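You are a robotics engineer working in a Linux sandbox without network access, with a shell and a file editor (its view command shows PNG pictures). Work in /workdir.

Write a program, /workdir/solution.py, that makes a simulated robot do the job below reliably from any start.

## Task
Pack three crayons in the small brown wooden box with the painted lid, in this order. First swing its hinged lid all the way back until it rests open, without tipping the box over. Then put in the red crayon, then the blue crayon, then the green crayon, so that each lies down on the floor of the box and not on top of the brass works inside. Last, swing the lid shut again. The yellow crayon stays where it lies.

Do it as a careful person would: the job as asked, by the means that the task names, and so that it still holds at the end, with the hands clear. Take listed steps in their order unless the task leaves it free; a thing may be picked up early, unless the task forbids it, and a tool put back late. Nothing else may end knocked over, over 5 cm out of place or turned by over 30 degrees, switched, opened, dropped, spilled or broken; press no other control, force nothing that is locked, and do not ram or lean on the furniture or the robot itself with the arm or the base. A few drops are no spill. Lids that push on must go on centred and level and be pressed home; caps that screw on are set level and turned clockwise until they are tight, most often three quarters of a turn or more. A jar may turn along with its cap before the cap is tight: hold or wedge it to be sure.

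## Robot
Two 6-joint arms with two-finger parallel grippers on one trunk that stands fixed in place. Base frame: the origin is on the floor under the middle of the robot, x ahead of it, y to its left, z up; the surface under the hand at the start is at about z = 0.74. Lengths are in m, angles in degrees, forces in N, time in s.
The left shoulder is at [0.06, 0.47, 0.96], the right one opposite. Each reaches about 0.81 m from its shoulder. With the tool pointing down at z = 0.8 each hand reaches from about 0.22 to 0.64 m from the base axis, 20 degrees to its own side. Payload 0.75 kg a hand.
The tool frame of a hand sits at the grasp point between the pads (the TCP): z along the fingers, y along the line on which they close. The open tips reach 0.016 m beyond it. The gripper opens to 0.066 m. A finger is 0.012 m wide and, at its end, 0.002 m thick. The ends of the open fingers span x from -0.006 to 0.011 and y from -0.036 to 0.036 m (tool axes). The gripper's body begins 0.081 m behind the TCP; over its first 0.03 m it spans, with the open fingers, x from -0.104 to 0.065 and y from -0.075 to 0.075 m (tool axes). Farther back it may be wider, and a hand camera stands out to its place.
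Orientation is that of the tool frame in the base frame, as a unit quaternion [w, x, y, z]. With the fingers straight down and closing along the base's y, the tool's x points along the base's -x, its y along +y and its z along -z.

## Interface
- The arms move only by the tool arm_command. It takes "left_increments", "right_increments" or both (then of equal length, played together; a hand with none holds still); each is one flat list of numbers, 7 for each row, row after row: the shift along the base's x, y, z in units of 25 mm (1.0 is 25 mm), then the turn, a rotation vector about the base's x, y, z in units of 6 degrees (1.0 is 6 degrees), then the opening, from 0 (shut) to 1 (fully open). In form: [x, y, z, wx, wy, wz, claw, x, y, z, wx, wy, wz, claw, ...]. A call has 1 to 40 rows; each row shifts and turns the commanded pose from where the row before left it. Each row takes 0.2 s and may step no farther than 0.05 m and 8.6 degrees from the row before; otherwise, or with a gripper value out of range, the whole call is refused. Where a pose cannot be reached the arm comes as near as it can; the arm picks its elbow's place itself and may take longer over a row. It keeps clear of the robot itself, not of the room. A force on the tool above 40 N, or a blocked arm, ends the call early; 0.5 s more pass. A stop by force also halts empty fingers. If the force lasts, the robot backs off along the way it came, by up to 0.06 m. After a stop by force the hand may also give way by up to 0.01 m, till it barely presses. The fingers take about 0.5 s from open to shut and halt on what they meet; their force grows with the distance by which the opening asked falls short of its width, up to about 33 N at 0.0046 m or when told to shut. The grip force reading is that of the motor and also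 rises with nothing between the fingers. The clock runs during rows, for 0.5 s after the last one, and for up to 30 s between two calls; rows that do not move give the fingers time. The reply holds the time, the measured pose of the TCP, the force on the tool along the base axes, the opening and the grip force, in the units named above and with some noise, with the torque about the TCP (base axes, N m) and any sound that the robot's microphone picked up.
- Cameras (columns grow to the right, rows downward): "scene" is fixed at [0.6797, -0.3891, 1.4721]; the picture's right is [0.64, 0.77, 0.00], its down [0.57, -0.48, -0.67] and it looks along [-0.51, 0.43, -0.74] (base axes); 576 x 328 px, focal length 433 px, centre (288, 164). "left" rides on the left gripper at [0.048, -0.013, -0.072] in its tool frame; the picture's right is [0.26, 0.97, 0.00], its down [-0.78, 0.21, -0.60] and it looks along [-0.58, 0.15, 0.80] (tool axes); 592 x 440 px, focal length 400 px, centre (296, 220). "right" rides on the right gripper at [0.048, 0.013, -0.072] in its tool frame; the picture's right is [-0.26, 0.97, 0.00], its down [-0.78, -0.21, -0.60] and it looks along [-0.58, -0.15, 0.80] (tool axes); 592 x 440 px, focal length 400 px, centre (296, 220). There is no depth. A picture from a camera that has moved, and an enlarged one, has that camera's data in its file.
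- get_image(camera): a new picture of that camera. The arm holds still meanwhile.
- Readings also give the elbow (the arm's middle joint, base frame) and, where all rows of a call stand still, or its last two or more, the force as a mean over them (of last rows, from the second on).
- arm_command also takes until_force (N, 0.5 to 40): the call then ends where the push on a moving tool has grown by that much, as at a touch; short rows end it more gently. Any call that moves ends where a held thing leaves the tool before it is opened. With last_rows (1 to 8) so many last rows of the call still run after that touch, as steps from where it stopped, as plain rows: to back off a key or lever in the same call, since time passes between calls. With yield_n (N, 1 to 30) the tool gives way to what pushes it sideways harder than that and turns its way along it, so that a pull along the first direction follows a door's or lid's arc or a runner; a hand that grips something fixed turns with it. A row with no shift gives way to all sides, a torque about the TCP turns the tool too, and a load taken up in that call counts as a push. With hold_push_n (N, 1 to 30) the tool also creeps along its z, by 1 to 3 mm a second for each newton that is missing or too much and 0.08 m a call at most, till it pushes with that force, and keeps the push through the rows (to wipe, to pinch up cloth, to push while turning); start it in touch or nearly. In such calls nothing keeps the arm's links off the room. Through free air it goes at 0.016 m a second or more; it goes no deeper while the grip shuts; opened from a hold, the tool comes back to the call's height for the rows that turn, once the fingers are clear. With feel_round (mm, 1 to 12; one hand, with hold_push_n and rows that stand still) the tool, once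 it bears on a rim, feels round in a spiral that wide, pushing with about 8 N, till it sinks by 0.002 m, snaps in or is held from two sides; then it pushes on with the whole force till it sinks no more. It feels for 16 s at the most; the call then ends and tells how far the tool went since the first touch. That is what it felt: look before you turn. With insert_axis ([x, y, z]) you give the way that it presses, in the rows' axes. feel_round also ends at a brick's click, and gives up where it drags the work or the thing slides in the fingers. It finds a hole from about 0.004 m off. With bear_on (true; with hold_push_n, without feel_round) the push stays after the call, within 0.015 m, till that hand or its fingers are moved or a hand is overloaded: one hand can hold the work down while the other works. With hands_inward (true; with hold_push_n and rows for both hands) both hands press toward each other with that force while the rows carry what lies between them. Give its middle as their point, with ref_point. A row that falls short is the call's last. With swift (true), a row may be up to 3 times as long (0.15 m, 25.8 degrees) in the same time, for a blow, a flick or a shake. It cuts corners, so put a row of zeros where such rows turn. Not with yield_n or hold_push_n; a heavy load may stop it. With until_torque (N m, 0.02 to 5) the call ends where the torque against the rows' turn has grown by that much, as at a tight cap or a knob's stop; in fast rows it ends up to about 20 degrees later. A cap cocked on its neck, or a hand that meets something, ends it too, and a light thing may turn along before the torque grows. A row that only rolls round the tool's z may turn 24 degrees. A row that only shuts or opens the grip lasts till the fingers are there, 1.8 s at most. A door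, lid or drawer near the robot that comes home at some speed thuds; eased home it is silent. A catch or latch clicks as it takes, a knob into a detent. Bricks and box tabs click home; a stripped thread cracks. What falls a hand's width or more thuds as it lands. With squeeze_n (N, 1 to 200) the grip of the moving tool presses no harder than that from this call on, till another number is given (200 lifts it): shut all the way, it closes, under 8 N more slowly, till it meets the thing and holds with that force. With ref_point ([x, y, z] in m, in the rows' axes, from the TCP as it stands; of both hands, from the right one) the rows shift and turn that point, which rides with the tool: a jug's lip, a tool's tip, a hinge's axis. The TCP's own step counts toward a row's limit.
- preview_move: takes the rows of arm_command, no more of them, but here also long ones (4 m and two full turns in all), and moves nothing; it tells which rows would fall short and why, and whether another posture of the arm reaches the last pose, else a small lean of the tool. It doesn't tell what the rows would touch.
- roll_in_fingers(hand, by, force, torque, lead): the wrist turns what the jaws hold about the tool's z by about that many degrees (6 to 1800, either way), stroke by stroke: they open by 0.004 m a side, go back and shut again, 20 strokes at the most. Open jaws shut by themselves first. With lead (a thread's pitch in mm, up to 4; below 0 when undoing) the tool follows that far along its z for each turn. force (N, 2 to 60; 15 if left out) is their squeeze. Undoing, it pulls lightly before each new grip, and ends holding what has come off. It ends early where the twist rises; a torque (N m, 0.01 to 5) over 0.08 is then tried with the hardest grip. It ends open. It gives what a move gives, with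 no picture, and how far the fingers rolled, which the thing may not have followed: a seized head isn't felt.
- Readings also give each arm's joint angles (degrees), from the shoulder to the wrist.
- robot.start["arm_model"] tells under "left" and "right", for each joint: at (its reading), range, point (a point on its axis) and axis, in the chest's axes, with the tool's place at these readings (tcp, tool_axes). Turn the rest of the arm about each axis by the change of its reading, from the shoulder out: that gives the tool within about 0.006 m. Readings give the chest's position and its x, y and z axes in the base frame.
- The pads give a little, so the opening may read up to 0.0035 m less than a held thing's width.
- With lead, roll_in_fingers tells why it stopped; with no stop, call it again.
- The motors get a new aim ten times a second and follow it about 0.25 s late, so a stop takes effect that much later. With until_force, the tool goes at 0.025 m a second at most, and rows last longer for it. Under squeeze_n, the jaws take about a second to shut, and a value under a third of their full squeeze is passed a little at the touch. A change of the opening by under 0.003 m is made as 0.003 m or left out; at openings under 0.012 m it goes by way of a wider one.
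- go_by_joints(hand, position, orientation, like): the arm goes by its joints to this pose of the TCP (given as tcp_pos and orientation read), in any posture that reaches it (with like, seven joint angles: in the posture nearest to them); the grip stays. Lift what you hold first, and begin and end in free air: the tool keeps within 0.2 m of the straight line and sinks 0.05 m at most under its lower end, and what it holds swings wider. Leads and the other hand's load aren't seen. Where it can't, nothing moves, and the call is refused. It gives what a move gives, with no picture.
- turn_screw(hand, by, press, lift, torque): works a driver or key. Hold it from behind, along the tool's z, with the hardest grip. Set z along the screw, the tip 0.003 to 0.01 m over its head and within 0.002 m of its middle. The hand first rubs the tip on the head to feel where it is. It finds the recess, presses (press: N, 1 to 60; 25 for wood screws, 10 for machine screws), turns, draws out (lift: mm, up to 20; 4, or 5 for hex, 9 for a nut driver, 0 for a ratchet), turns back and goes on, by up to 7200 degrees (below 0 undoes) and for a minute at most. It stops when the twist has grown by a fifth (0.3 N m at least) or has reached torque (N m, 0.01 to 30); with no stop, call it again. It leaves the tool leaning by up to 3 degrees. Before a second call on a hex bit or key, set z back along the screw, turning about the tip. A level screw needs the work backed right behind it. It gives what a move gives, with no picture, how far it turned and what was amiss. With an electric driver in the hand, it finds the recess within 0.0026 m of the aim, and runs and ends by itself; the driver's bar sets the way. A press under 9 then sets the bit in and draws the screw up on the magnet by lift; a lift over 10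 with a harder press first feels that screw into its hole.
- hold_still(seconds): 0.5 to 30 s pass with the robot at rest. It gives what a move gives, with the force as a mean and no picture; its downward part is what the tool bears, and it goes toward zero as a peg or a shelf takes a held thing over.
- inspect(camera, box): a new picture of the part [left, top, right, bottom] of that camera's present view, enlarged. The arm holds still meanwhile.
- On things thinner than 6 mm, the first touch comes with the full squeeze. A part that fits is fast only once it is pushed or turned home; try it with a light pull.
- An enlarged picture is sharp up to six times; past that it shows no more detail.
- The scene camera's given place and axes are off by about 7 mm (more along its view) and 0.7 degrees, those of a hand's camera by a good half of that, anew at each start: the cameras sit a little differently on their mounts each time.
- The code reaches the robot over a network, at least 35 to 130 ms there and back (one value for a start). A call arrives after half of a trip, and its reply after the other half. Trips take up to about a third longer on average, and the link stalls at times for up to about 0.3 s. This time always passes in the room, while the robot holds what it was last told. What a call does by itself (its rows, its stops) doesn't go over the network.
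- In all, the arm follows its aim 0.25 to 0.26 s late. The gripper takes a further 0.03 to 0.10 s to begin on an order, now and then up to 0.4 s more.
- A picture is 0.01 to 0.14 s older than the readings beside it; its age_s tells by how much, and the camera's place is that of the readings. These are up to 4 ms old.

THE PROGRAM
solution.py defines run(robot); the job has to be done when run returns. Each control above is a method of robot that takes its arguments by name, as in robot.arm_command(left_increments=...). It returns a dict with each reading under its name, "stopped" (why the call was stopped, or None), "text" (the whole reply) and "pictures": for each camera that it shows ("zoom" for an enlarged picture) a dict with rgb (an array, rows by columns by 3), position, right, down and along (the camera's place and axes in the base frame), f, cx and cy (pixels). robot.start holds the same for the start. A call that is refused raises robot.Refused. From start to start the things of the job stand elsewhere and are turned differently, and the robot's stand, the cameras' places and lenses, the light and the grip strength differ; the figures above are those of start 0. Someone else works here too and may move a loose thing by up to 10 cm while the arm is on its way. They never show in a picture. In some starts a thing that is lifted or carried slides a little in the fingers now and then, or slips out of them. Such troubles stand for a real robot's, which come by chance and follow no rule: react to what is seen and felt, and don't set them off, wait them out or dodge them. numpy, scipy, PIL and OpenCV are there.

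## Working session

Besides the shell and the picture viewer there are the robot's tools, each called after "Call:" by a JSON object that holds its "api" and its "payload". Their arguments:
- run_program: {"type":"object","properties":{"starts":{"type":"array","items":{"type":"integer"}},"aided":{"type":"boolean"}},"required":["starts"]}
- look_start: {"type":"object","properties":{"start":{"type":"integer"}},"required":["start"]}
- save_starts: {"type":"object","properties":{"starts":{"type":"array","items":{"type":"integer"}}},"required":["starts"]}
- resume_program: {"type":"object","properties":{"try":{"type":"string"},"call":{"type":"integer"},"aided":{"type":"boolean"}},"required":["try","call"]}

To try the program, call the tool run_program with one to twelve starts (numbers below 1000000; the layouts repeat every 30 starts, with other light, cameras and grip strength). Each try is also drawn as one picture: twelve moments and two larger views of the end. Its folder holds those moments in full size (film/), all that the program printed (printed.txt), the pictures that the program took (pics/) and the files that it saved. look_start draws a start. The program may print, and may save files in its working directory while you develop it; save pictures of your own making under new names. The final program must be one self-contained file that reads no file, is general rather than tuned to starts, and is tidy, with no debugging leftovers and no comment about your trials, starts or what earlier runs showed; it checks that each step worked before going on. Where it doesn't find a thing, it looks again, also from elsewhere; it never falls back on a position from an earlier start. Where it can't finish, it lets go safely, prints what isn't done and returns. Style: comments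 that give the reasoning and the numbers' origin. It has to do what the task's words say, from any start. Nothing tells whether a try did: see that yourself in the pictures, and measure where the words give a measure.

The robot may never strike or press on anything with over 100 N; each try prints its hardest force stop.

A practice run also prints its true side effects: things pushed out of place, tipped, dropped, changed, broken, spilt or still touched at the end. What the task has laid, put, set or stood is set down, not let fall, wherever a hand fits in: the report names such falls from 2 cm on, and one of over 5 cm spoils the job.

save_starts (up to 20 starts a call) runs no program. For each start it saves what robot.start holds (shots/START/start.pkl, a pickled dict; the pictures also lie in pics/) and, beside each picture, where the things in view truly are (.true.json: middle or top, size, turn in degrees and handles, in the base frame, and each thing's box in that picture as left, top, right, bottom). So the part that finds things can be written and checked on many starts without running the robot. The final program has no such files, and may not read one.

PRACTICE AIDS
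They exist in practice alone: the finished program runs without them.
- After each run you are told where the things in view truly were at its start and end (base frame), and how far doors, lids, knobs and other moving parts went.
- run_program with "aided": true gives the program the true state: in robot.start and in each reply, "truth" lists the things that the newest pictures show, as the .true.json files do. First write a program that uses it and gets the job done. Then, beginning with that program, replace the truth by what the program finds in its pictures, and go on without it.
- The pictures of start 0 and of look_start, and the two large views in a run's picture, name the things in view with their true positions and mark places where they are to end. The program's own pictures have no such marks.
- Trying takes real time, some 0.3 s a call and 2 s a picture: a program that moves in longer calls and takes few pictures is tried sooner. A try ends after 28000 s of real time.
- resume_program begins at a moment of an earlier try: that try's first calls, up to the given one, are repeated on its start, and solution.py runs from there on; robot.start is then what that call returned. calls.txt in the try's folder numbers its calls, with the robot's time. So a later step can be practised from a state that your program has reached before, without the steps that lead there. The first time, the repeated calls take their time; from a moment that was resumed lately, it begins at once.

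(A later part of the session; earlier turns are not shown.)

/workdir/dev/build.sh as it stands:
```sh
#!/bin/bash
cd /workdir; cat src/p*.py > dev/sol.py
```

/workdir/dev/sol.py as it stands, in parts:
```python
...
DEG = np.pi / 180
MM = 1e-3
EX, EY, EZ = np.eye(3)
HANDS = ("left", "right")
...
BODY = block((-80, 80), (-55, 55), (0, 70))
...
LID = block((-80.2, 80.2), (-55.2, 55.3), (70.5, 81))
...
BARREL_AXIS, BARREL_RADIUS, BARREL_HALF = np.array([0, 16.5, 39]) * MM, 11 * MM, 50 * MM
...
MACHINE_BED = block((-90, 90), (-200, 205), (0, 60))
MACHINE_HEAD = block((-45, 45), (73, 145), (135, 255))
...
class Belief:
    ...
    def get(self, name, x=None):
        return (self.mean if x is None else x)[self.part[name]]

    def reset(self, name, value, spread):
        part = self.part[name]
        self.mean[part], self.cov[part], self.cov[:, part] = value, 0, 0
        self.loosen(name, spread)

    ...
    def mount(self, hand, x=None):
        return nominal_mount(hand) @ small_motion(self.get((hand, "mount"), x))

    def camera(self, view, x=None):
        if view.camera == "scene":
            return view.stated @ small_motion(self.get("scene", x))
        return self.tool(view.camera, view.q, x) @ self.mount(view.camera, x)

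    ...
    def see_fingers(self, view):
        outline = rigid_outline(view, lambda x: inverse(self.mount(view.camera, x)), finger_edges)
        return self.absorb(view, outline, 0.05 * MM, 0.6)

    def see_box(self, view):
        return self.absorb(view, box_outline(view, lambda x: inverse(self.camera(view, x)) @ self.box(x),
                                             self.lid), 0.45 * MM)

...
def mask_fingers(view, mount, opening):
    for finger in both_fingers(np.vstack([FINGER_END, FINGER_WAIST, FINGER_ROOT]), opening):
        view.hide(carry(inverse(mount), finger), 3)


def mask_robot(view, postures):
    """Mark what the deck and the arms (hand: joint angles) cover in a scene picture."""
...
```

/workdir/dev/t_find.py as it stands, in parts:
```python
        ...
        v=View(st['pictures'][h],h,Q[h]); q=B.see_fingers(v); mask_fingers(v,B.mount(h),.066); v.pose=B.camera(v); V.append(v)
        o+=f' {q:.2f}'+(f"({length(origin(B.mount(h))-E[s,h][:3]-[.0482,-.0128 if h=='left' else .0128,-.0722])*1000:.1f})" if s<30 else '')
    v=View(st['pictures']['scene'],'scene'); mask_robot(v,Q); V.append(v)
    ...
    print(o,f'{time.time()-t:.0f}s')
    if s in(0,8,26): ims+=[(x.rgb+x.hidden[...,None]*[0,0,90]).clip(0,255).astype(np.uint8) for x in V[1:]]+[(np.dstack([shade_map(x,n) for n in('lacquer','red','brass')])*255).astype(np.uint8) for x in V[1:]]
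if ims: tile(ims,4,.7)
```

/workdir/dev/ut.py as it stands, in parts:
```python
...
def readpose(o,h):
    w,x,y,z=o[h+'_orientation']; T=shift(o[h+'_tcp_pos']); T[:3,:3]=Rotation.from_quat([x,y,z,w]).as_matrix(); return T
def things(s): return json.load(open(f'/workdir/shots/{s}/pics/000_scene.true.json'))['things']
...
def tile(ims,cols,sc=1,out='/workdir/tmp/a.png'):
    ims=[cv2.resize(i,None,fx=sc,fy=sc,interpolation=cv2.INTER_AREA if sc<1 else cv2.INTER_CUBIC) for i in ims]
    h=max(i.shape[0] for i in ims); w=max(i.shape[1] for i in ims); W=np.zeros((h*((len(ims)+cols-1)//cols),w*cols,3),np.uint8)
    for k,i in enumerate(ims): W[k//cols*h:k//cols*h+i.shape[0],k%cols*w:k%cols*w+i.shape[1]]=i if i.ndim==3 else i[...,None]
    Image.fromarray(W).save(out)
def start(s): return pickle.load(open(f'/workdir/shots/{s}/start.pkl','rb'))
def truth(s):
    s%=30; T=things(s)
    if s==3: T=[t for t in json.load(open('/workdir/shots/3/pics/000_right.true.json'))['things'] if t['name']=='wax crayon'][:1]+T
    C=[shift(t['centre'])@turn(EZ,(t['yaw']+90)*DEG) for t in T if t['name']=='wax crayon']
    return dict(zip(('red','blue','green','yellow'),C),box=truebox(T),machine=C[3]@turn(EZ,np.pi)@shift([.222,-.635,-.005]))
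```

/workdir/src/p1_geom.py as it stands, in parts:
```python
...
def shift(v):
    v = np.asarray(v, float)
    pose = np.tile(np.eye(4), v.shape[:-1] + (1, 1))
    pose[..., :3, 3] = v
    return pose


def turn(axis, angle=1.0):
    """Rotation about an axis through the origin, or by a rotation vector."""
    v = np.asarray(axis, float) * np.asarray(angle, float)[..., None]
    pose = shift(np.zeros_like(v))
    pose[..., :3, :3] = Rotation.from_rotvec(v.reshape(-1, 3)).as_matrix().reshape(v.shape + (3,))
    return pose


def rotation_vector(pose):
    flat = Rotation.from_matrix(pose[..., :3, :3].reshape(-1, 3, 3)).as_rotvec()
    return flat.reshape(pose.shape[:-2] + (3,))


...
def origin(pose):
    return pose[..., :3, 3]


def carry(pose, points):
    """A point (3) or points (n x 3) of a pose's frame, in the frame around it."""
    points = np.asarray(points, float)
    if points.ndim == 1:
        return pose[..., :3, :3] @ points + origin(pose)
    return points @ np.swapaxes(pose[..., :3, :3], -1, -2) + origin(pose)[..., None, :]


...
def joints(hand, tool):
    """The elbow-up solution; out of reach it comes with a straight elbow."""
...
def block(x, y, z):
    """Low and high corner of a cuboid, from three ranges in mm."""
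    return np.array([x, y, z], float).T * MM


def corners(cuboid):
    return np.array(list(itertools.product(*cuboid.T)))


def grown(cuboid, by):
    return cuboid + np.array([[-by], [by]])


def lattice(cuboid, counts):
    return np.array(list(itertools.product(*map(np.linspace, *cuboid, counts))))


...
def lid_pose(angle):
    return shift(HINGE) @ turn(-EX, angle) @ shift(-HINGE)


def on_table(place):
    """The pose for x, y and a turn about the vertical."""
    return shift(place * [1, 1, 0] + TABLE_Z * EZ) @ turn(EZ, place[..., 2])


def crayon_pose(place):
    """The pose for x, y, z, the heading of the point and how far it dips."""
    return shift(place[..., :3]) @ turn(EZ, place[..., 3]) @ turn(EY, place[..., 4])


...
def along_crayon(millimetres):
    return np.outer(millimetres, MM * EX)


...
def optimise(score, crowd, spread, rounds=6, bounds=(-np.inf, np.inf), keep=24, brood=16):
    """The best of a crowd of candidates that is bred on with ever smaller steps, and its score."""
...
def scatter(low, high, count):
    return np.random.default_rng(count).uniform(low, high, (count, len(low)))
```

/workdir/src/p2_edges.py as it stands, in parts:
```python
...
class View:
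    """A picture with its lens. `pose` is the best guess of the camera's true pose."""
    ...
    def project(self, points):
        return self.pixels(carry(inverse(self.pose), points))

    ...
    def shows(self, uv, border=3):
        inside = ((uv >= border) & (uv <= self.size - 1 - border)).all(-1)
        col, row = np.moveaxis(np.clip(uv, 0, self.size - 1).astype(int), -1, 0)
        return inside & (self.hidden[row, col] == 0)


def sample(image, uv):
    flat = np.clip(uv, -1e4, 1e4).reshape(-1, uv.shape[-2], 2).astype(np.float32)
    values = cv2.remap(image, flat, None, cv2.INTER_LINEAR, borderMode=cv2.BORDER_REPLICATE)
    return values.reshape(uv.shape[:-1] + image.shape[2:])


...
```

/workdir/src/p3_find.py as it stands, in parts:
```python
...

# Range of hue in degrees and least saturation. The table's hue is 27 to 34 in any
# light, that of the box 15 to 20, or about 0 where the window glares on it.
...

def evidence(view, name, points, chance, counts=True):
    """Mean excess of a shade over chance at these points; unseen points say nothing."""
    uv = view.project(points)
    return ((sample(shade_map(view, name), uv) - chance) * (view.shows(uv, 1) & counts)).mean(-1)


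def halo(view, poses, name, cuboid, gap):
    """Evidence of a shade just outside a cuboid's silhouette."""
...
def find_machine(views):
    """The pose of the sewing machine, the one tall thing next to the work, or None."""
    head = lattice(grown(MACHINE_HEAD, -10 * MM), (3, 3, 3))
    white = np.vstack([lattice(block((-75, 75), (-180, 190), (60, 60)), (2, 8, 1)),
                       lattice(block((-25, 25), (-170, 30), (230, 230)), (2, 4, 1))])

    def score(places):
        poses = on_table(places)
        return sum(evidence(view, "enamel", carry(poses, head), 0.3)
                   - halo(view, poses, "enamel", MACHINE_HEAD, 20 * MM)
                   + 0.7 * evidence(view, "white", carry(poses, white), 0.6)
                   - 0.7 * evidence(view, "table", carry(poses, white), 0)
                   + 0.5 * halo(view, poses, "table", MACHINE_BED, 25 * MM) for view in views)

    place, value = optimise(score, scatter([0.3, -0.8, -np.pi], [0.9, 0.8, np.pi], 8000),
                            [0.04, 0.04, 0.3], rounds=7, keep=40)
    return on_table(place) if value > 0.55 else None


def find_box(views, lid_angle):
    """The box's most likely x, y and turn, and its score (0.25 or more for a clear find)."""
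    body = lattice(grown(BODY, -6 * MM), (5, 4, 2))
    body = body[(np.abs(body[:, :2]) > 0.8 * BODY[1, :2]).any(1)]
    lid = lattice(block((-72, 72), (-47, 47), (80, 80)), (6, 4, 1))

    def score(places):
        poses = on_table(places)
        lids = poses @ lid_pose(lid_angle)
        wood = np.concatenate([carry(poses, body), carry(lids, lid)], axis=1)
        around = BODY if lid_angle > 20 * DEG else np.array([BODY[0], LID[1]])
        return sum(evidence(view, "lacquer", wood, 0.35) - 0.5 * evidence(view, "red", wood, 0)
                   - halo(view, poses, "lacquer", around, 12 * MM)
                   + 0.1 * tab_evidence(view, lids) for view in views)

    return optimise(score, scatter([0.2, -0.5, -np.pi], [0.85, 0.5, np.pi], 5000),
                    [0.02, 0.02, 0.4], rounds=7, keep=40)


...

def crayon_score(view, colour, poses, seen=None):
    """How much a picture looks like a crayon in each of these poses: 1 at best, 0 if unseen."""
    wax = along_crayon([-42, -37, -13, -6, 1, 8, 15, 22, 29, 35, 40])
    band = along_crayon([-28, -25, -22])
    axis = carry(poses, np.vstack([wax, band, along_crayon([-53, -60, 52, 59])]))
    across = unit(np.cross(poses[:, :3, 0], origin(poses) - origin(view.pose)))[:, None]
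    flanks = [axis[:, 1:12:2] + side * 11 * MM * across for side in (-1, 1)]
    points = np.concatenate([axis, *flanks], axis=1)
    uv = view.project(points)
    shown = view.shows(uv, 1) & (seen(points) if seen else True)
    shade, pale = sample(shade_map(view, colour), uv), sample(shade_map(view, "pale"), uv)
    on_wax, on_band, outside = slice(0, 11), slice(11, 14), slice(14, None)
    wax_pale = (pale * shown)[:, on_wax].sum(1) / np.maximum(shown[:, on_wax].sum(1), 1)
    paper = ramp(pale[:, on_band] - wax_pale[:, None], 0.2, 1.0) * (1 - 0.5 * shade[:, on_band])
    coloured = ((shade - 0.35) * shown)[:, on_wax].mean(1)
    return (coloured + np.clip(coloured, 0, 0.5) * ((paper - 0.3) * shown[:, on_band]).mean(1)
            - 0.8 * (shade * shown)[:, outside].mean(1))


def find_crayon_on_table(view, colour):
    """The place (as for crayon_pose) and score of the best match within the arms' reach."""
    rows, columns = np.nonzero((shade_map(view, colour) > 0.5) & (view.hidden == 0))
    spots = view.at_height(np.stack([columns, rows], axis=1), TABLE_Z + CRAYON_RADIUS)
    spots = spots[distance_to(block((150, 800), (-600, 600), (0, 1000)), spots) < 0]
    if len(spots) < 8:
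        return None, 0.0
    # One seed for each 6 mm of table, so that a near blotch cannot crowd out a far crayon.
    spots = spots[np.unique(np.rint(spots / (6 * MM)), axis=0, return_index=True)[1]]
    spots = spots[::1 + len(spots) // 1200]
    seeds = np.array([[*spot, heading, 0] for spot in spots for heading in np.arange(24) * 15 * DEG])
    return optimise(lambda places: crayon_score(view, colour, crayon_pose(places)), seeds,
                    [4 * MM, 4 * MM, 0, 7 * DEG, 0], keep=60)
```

View /workdir/tmp/a.png

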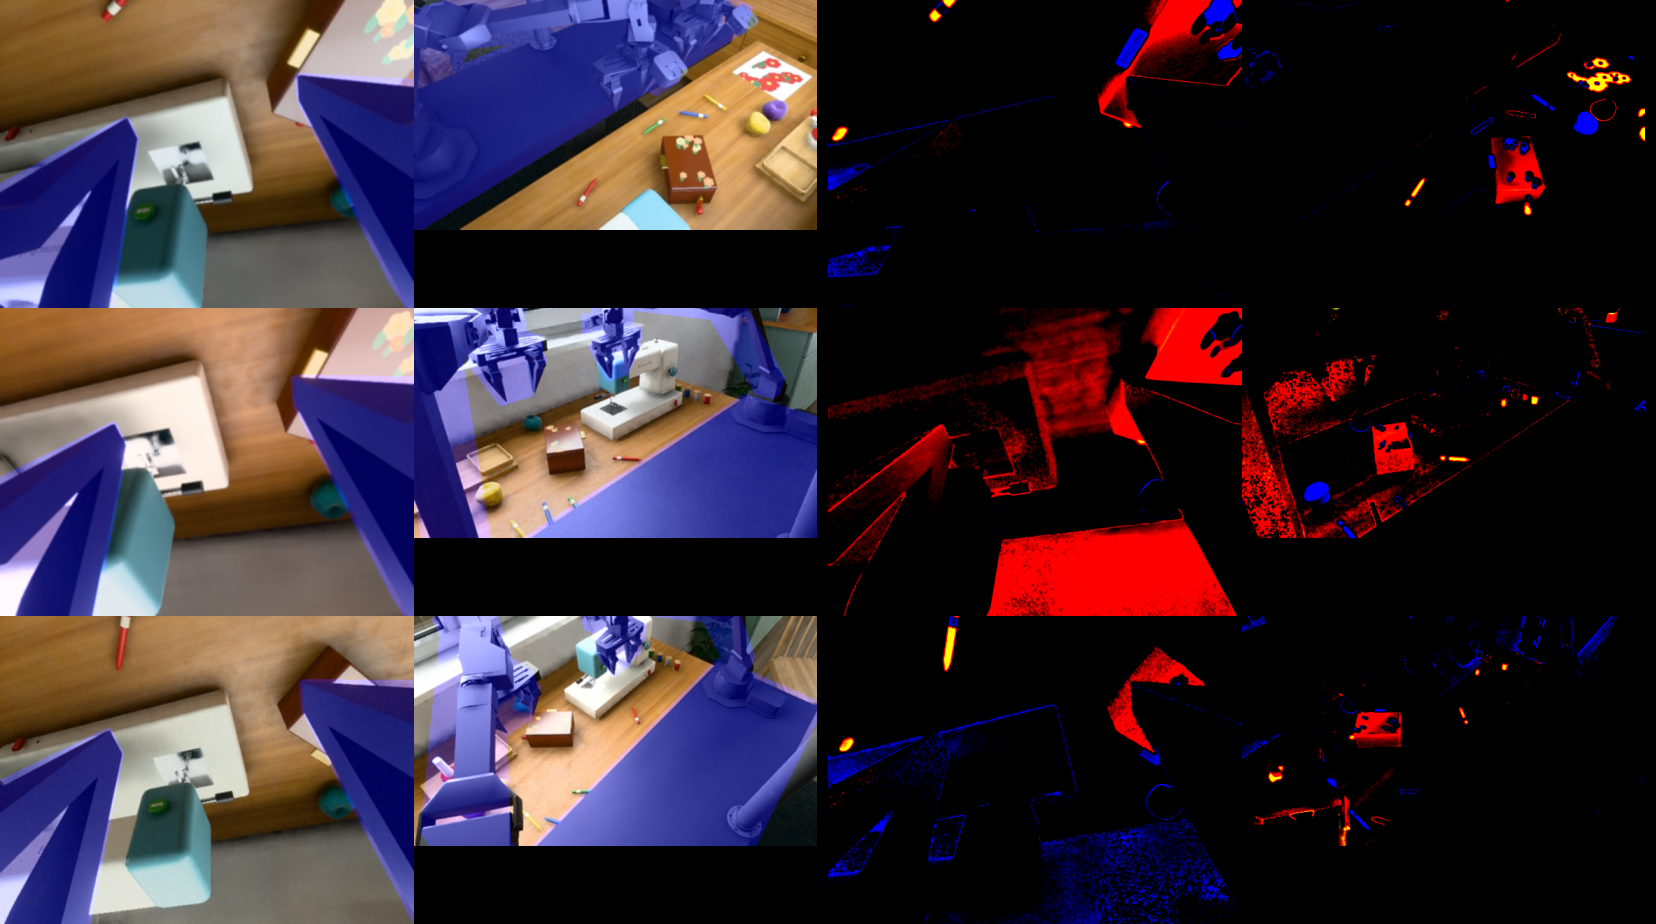

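```bash
cd /workdir/dev && cat > t_col2.py <<'E'
from ut import *
def gain(rgb):
    r,g,b=np.moveaxis(rgb,-1,0); h=(g-b)/np.maximum(r-b,1)
    m=(r-b>.3*r)&(r>70)&(r<245)&(h>.38)&(h<.7)
    return np.median(((r+b)/2/g.clip(1))[m]) if m.mean()>.08 else 1.
H=np.zeros((3,100,120)); lids=[]; G=[]
for s in range(30):
    st=start(s); tr=truth(s); Q={h:joints(h,readpose(st,h)) for h in HANDS}
    for c in('scene','left','right'):
        B=Belief(); B.reset('box',[*origin(tr['box'])[:2],rotation_vector(tr['box'])[2]],[.001,.001,.01])
        v=View(st['pictures'][c],c,Q.get(c)); G.append(gain(v.rgb)); v.rgb[...,1]*=G[-1]
        if c=='scene': mask_robot(v,Q)
        else: B.see_fingers(v); mask_fingers(v,B.mount(c),.066)
        q=B.see_box(v); v.pose=B.camera(v)
        if q<.6 or s in(9,27): continue
        hsv=cv2.cvtColor(v.rgb,cv2.COLOR_RGB2HSV); m=np.zeros(v.hidden.shape,np.uint8)
        cv2.fillConvexPoly(m,cv2.convexHull(v.project(carry(tr['box'],corners(block((-78,78),(-53,53),(2,79))))).astype(np.int32)),1)
        k=1 if c=='scene' else 2
        out=cv2.dilate(m,np.ones((61*k,61*k)))-cv2.dilate(m,np.ones((11*k,11*k)))
        for i,mm in enumerate((m,out)):
            p=hsv[(mm>0)&(v.hidden==0)]
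            H[i]+=np.histogram2d(p[:,1],(p[:,0]+180)%360-180,(100,120),((0,1),(-10,50)))[0]/max(len(p),500)
im=(np.log1p(H*500)/np.log1p(H.max()*500)*300).clip(0,255).transpose(1,2,0)[::-1].astype(np.uint8); im=cv2.resize(im,None,fx=5,fy=5,interpolation=0)
for h in range(0,50,10): cv2.line(im,((h+10)*10,0),((h+10)*10,500),(90,90,255)); 
for k in range(1,5): cv2.line(im,(0,k*100),(600,k*100),(90,90,255))
print(np.percentile(G,[0,10,50,90,100]))
R=pickle.load(open('/workdir/tmp/reg0.pkl','rb')); s,lid,v,T,T2,M,Tb,Tc,C=R[33]; v.pose=T2@M
x,y=np.meshgrid(np.arange(-100,100,1/3),np.arange(80,-80,-1/3)); L=sample(v.rgb,v.project(carry(Tb,np.stack([x,y,0*x+81],-1)*MM))).clip(0,255).astype(np.uint8)
for k in range(0,600,60): cv2.line(L,(k,0),(k,480),(0,0,0)); cv2.line(L,(0,k),(600,k),(0,0,0))
tile([im,L],2)
E
python t_col2.py
```

```text
[0.9508 0.972  0.9962 1.0174 1.0408]
```

View /workdir/tmp/a.png

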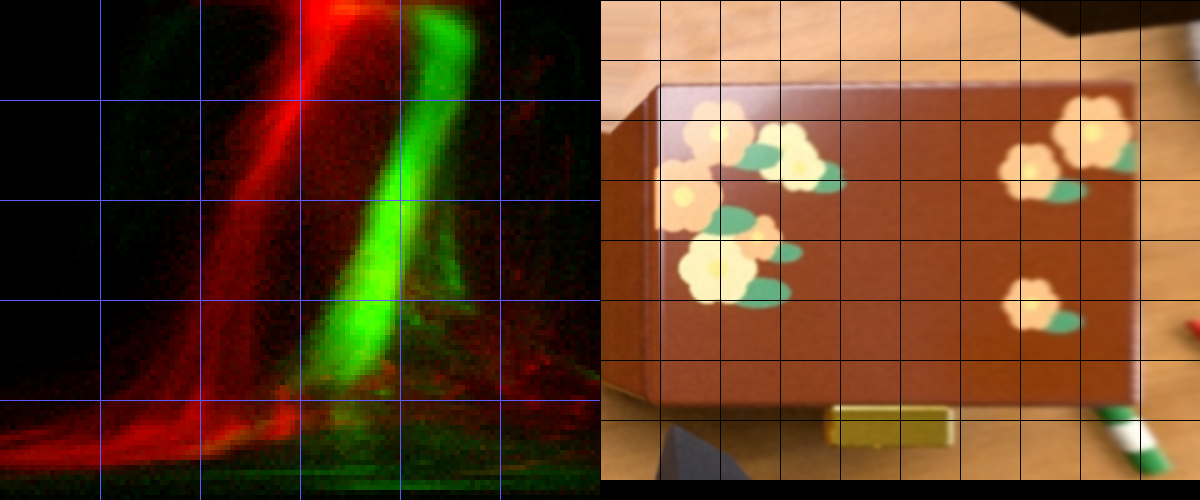

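```bash
cd /workdir && python - <<'E'
s=open('src/p3_find.py').read()
a=s.index('# Range of hue'); b=s.index('def evidence')
s=s[:a]+'''# Range of hue in degrees and least saturation. In balanced pictures the table's hue
# is 27 to 32 and that of the box 14 to 20, or down to -10 where the window glares on it.
SHADES = {"lacquer": (-30, 23.5, 0.07), "table": (24, 37, 0.2), "brass": (40, 70, 0.12),
          "red": (-22, 10, 0.42), "blue": (198, 250, 0.3), "green": (75, 165, 0.25),
          "yellow": (37, 62, 0.4), "enamel": (165, 215, 0.09)}


def ramp(x, low, high):
    return np.clip((x - low) / (high - low), 0, 1)


def green_gain(rgb):
    """The gain on green that brings the table's hue to 30 degrees; None if little table shows."""
    red, green, blue = np.moveaxis(rgb[::3, ::3], -1, 0)
    hue = 60 * (green - blue) / np.maximum(red - blue, 1)
    wood = (blue < 0.7 * red) & (blue > 0.25 * red) & (red > 70) & (red < 245) & (np.abs(hue - 32) < 10)
    return np.median((red + blue)[wood] / 2 / green[wood]) if wood.mean() > 0.08 else None


def shade_map(view, name):
    """How much each pixel has that shade, from 0 to 1; "pale" is the log of the least channel."""
    if name not in view.shades:
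        hue, saturation, value = cv2.split(cv2.cvtColor(view.rgb, cv2.COLOR_RGB2HSV))
        if name == "pale":
            shade = np.log(view.rgb.min(-1) + 10)
        elif name == "white":
            shade = ramp(saturation, 0.25, 0.15) * ramp(value, 60, 100)
        else:
            low, high, least = SHADES[name]
            # Wood turns yellower in the shade, where it is also more saturated.
            hue = hue - 13 * (saturation - 0.55) - (low + high) / 2
            shade = (ramp((high - low) / 2 - np.abs((hue + 180) % 360 - 180), -2.5, 2.5)
                     * ramp(saturation, 0.7 * least, 1.3 * least) * ramp(saturation * value, 6, 16))
        view.shades[name] = shade.astype(np.float32)
    return view.shades[name]


'''+s[b:]
a=s.index('def find_box'); b=s.index('def crayon_score')
s=s[:a]+'''def box_score(view, poses, lid_angle):
    """How much a picture looks like the box in each of these poses: about 0.7 at best."""
    walls = lattice(grown(BODY, -6 * MM), (5, 4, 2))
    walls = walls[(np.abs(walls[:, :2]) > 0.8 * BODY[1, :2]).any(1)]
    plain = np.vstack([lattice(block((-72, 72), (-47, -36), (80, 80)), (6, 2, 1)),
                       lattice(block((-8, 22), (-15, 47), (80, 80)), (2, 4, 1))])
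    flowers = np.array([(-60, 37, 81), (-72, 15, 81), (-60, -8, 81), (-37, 28, 81), (-50, 3, 81)]) * MM
    tab = lattice(block((-16, 16), (-65, -59), (78, 78)), (6, 2, 1))
    lids, shut = poses @ lid_pose(lid_angle), lid_angle < 20 * DEG
    wood = np.concatenate([carry(poses, walls), carry(lids, plain)], axis=1)
    around = np.array([BODY[0], LID[1]]) if shut else BODY
    marks = (-evidence(view, "lacquer", carry(lids, flowers), 0.5) if shut
             else evidence(view, "brass", carry(poses, BARREL_AXIS + along_crayon(range(-40, 41, 20))), 0.2))
    body = (evidence(view, "lacquer", wood, 0.25) - 0.4 * evidence(view, "red", wood, 0)
            - halo(view, poses, "lacquer", around, 12 * MM))
    return body + ramp(body, 0, 0.2) * (0.2 * halo(view, poses, "table", around, 12 * MM) + 0.15 * marks
                                        + 0.2 * evidence(view, "brass", carry(lids, tab), 0.3))


def find_box(views, lid_angle):
    """The box's most likely x, y and turn within the arms' reach, and its score."""
    def score(places):
        return sum(box_score(view, on_table(places), lid_angle) for view in views)

    place, _ = optimise(score, scatter([0.2, -0.5, -np.pi], [0.8, 0.5, np.pi], 4000), [0.02, 0.02, 0.4], 2)
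    return optimise(score, place + scatter([-0.035, -0.035, -np.pi], [0.035, 0.035, np.pi], 3000),
                    [0.006, 0.006, 0.12], keep=40)


'''+s[b:]
s=s.replace('''            - 0.8 * (shade * shown)[:, outside].mean(1))
''','''            - 0.8 * (shade * shown)[:, outside].mean(1))
''')
s=s.replace('''    return optimise(lambda places: crayon_score(view, colour, crayon_pose(places)), seeds,
                    [4 * MM, 4 * MM, 0, 7 * DEG, 0], keep=60)''','''    around = lattice(block((-40, 40), (-20, 20), (-5, -5)), (4, 2, 1))

    def score(places):
        # The cloth's flowers and leaves have the crayons' colours too, but no table around them.
        poses = crayon_pose(places)
        return crayon_score(view, colour, poses) + 0.4 * evidence(view, "table", carry(poses, around), 1)

    return optimise(score, seeds, [4 * MM, 4 * MM, 0, 7 * DEG, 0], keep=60)''')
s=s.replace('''        return sum(evidence(view, "enamel", carry(poses, head), 0.3)
                   - halo(view, poses, "enamel", MACHINE_HEAD, 20 * MM)
                   + 0.7 * evidence(view, "white", carry(poses, white), 0.6)
                   - 0.7 * evidence(view, "table", carry(poses, white), 0)
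                   + 0.5 * halo(view, poses, "table", MACHINE_BED, 25 * MM) for view in views)''','''        return sum(evidence(view, "enamel", carry(poses, head), 0.3)
                   - halo(view, poses, "enamel", MACHINE_HEAD, 20 * MM)
                   + 0.5 * evidence(view, "white", carry(poses, white), 0.6)
                   - evidence(view, "table", carry(poses, white), 0)
                   + halo(view, poses, "table", MACHINE_BED, 20 * MM) for view in views)''').replace("block((-75, 75), (-180, 190), (60, 60))","block((-82, 82), (-180, 197), (60, 60))")
open('src/p3_find.py','w').write(s)
s=open('dev/t_find.py').read()
s=s.replace("    o+=f\" M ","    for x in V: x.rgb[...,1]*=green_gain(x.rgb) or 1\n    o+=f\" M ").replace("+(f\"({length","+0*(f\"({length")
open('dev/t_find.py','w').write(s)
E
dev/build.sh; cd dev; python t_find.py 'range(30)'
```

```text
 0 0.99 0.99 M 29/-1 1.44 B 2/4 1.05 Bs 14/-6 0.79 r 10/-2 0.99 b 15/-1 0.81 g 11/0 0.80 y 15/-1 0.99 2s
 1 0.88 0.99 M 6/-2 2.11 B 7/2 1.23 Bs 6/1 0.82 r 4/-3 0.87 b 1/1 0.86 g 2/1 0.83 y 4/-5 0.44 2s
 2 0.99 0.97 M 9/-0 2.03 B 9/-2 1.28 Bs 13/1 1.01 r 13/-2 0.89 b 9/0 1.00 g 8/0 0.92 y 307/70 0.31 2s
 3 1.00 0.68 M 1023/-152 1.01 B 5/3 0.89 Bs 5/3 0.89 r 7/-2 0.77 b 354/177 0.26 g 206/-106 0.82 y 288/-151 0.79 2s
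 4 0.94 1.00 M 12/2 1.35 B 11/-1 1.46 Bs 12/-0 0.85 r 10/0 1.00 b 16/0 0.51 g 9/-1 0.75 y 10/0 0.76 2s
 5 0.95 1.00 M 17/-1 2.16 B 4/-3 1.09 Bs 2/-4 0.79 r 12/2 0.74 b 5/-0 0.81 g 5/1 1.00 y 5/-5 0.53 2s
 6 1.00 1.00 M 13/-2 2.06 B 16/-1 0.86 Bs 12/0 0.77 r 8/3 0.95 b 6/0 0.83 g 7/1 1.00 y 9/-4 0.41 3s
 7 0.85 0.99 M 22/-1 2.06 B 11/-0 1.38 Bs 9/-1 0.78 r 19/-1 0.97 b 13/1 1.00 g 19/1 0.93 y 317/-169 0.35 3s
 8 0.93 0.98 M 8/-3 1.45 B 11/-5 1.25 Bs 19/-3 0.93 r 19/-3 0.97 b 13/-2 0.59 g 475/27 0.36 y 10/-1 0.59 3s
 9 0.96 0.96 M 11/-7 1.09 B 9/1 1.49 Bs 1/-0 0.80 r 6/-1 1.00 b 7/-2 0.87 g 2/0 0.76 y 7/1 1.00 3s
10 1.00 1.00 M 11/-2 2.29 B 9/-7 1.17 Bs 2/-1 0.96 r 5/-0 0.98 b 4/3 1.00 g 4/1 1.00 y 2/-2 1.00 3s
11 0.97 1.00 M 21/-7 1.81 B 9/-1 1.03 Bs 11/-0 0.88 r 11/-1 0.88 b 9/0 0.73 g 9/1 0.81 y 8/-0 0.89 3s
12 0.90 0.95 M 22/-3 1.04 B 4/-2 1.06 Bs 2/-1 0.94 r 4/-1 0.60 b 4/1 0.96 g 2/3 0.92 y 3/1 1.00 3s
13 1.00 0.99 M 31/12 1.13 B 26/-9 1.29 Bs 12/2 0.87 r 15/-3 0.99 b 17/-1 1.00 g 19/-1 0.96 y 14/1 0.83 3s
14 0.97 0.99 M 33/8 1.35 B 22/-1 0.92 Bs 22/-2 0.87 r 26/2 0.97 b 23/-5 0.74 g 22/-1 0.74 y 26/1 0.88 3s
15 0.88 0.96 M 36/2 1.80 B 20/6 1.10 Bs 19/5 0.89 r 12/-0 0.91 b 6/2 0.82 g 11/2 0.85 y 254/78 0.33 3s
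16 0.91 0.96 M 6/-2 2.27 B 5/-1 1.29 Bs 11/-4 0.99 r 15/1 0.92 b 16/-1 0.82 g 19/-1 0.70 y 10/-6 0.51 3s
17 1.00 0.99 M 14/-3 2.20 B 15/-3 1.67 Bs 4/-3 0.83 r 7/-2 0.96 b 3/-3 0.83 g 6/1 0.93 y 282/-169 0.22 3s
18 1.00 0.91 M 7/1 1.73 B 7/6 1.39 Bs 7/0 0.92 r 9/-1 0.75 b 12/0 0.89 g 11/2 0.84 y 9/1 0.76 3s
19 0.89 0.87 M 14/-0 2.33 B 3/3 1.00 Bs 11/-2 0.87 r 20/-0 0.84 b 18/-2 0.61 g 16/-1 0.76 y 15/1 0.88 3s
20 1.00 1.00 M 18/-4 1.49 B 6/-3 1.36 Bs 11/3 0.96 r 9/1 0.87 b 10/3 0.90 g 11/4 0.75 y 16/0 0.83 3s
21 0.89 0.99 M 10/0 1.93 B 11/7 1.04 Bs 13/-4 0.80 r 5/-0 0.76 b 6/0 0.77 g 9/1 0.80 y 12/1 1.00 3s
22 0.93 0.98 M 44/-0 1.64 B 20/-5 1.45 Bs 19/-1 1.01 r 20/1 0.75 b 26/-1 0.85 g 20/-1 0.73 y 22/6 0.71 3s
23 0.99 1.00 M 20/-4 1.07 B 8/-5 1.55 Bs 12/0 0.90 r 16/2 1.00 b 18/-1 0.70 g 24/1 0.97 y 25/2 0.98 3s
24 0.94 0.99 M 16/2 1.88 B 70/121 0.52 Bs 81/-53 0.35 r 9/-0 0.94 b 10/0 1.00 g 7/-0 1.00 y 12/-0 0.84 3s
25 1.00 1.00 M 7/-1 1.92 B 6/3 1.26 Bs 6/3 0.83 r 10/3 0.93 b 7/3 0.95 g 8/-1 0.81 y 217/-85 0.42 3s
26 0.92 0.95 M 2/-2 1.92 B 17/3 0.92 Bs 9/1 0.87 r 7/-0 0.85 b 937/100 0.42 g 8/3 0.42 y 9/2 0.63 3s
27 1.00 0.99 M 11/1 1.05 B 7/-177 0.66 Bs 7/3 0.56 r 7/-0 0.99 b 3/-0 0.69 g 5/1 0.78 y 3/-1 0.94 3s
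28 0.99 1.00 M 23/-8 1.86 B 12/-6 1.50 Bs 3/-2 0.84 r 2/0 0.99 b 5/0 0.82 g 3/0 0.83 y 3/-0 0.98 3s
29 0.93 1.00 M 19/-0 2.01 B 15/2 1.33 Bs 8/-1 0.68 r 6/2 0.93 b 7/-0 0.80 g 5/-5 0.87 y 382/-42 0.33 3s
```

```bash
cd /workdir/dev && sed -i '/if s==3: T=/d' ut.py && python - <<'E'
from ut import *
print([(t['name'],t['centre'],t.get('yaw')) for t in things(3)])
E
sed -i 's/if s in(0,8,26)/if s in(24,27)/; s/V\[1:\]/V[2:]/g; s/tile(ims,4,.7)/tile(ims,2)/' t_find.py; python t_find.py '[3,24,27]'
```

```text
[('music box lid', [0.644, 0.166, 0.816], None), ('wax crayon', [0.522, -0.209, 0.745], -145.0), ('music box', [0.644, 0.168, 0.775], -5.0), ('wax crayon', [0.343, 0.101, 0.745], 32.0), ('wax crayon', [0.455, -0.066, 0.745], -73.0), ('wind-up lantern', [0.269, 0.622, 0.855], -45.0), ('lantern crank', [0.219, 0.572, 0.769], None), ('wool winder crank', [0.37, 0.448, 0.795], None), ('winder cone', [0.445, 0.445, 0.825], None)]Traceback (most recent call last):
  File "/workdir/dev/t_find.py", line 12, in <module>
    st=start(s); tr=truth(s); B=Belief(); Q={h:joints(h,readpose(st,h)) for h in HANDS}; V=[]; o=f'{s:2d}'; t=time.time()
                    ~~~~~^^^
  File "/workdir/dev/ut.py", line 28, in truth
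    return dict(zip(('red','blue','green','yellow'),C),box=truebox(T),machine=C[3]@turn(EZ,np.pi)@shift([.222,-.635,-.005]))
                                                                              ~^^^
IndexError: list index out of range
```

View /workdir/tmp/a.png

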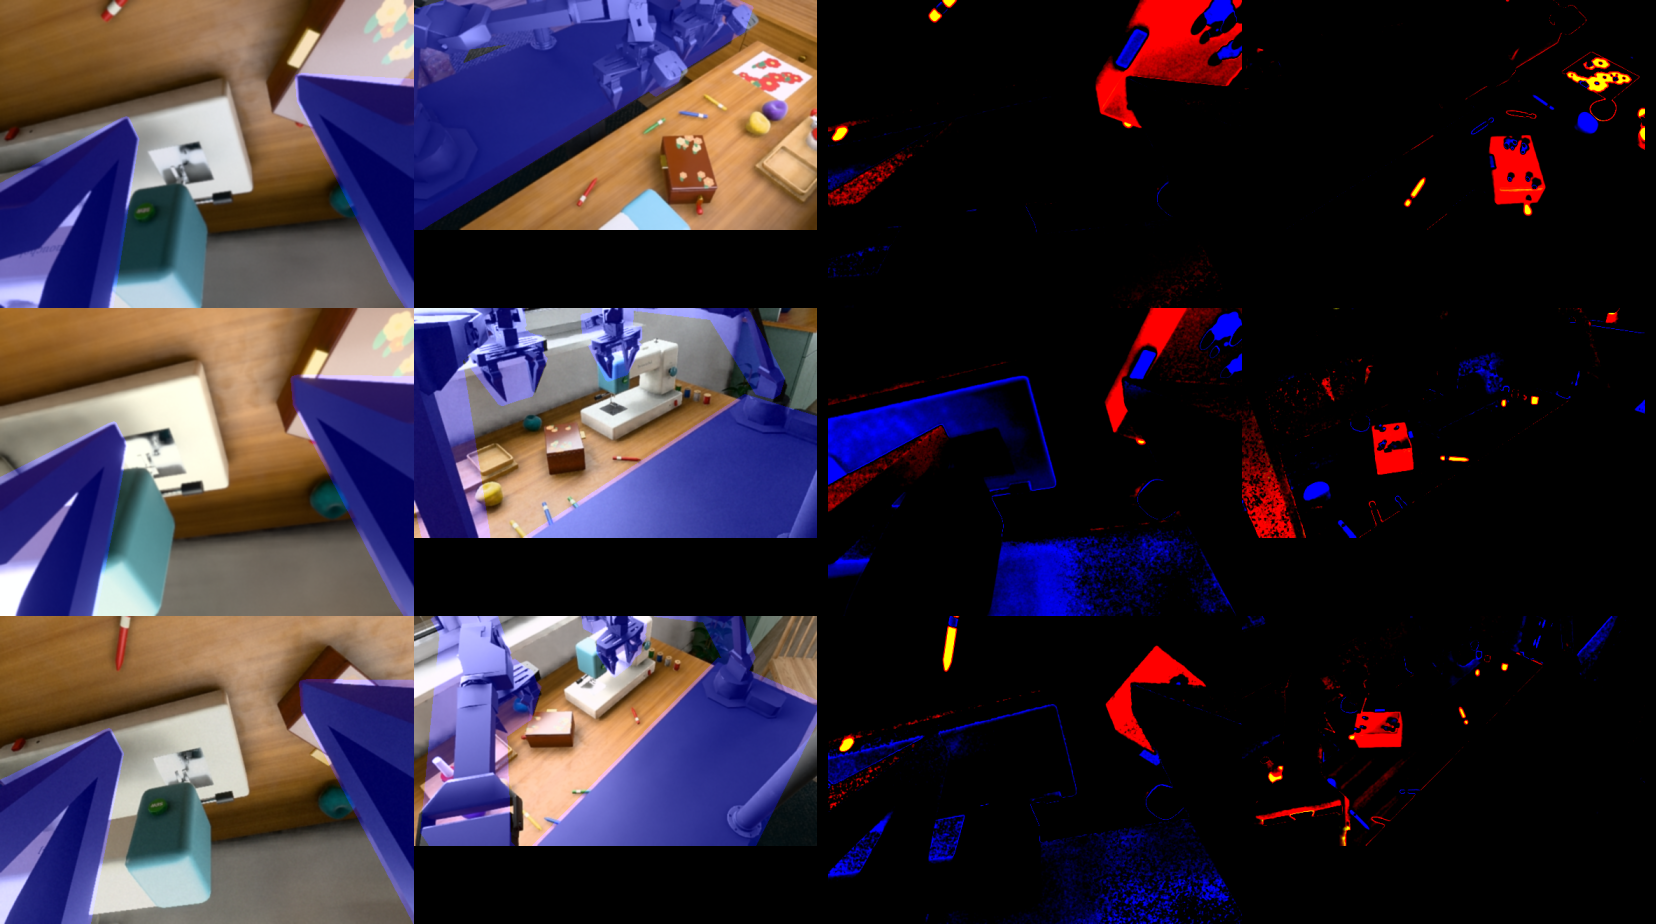

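```bash
cd /workdir/dev && python - <<'E'
s=open('ut.py').read()
s=s.replace("    return dict(zip(('red'","    if s==3: C.append(shift([.445,.445,.745])@turn(EZ,45*DEG)@shift([-.078-.222,-.715+.635,0])@turn(EZ,np.pi))\n    return dict(zip(('red'")
open('ut.py','w').write(s)
E
python t_find.py '[3,24,27]'
```

```text
 3 1.00 0.68 M 5/0 1.01 B 5/3 0.89 Bs 5/3 0.89 r 7/-2 0.77 b 6/-0 0.26 g 6/-1 0.82 y 8/1 0.79 3s
24 0.94 0.99 M 16/2 1.88 B 70/121 0.52 Bs 81/-53 0.35 r 9/-0 0.94 b 10/0 1.00 g 7/-0 1.00 y 12/-0 0.84 3s
27 1.00 0.99 M 11/1 1.05 B 7/-177 0.66 Bs 7/3 0.56 r 7/-0 0.99 b 3/-0 0.69 g 5/1 0.78 y 3/-1 0.94 3s
```

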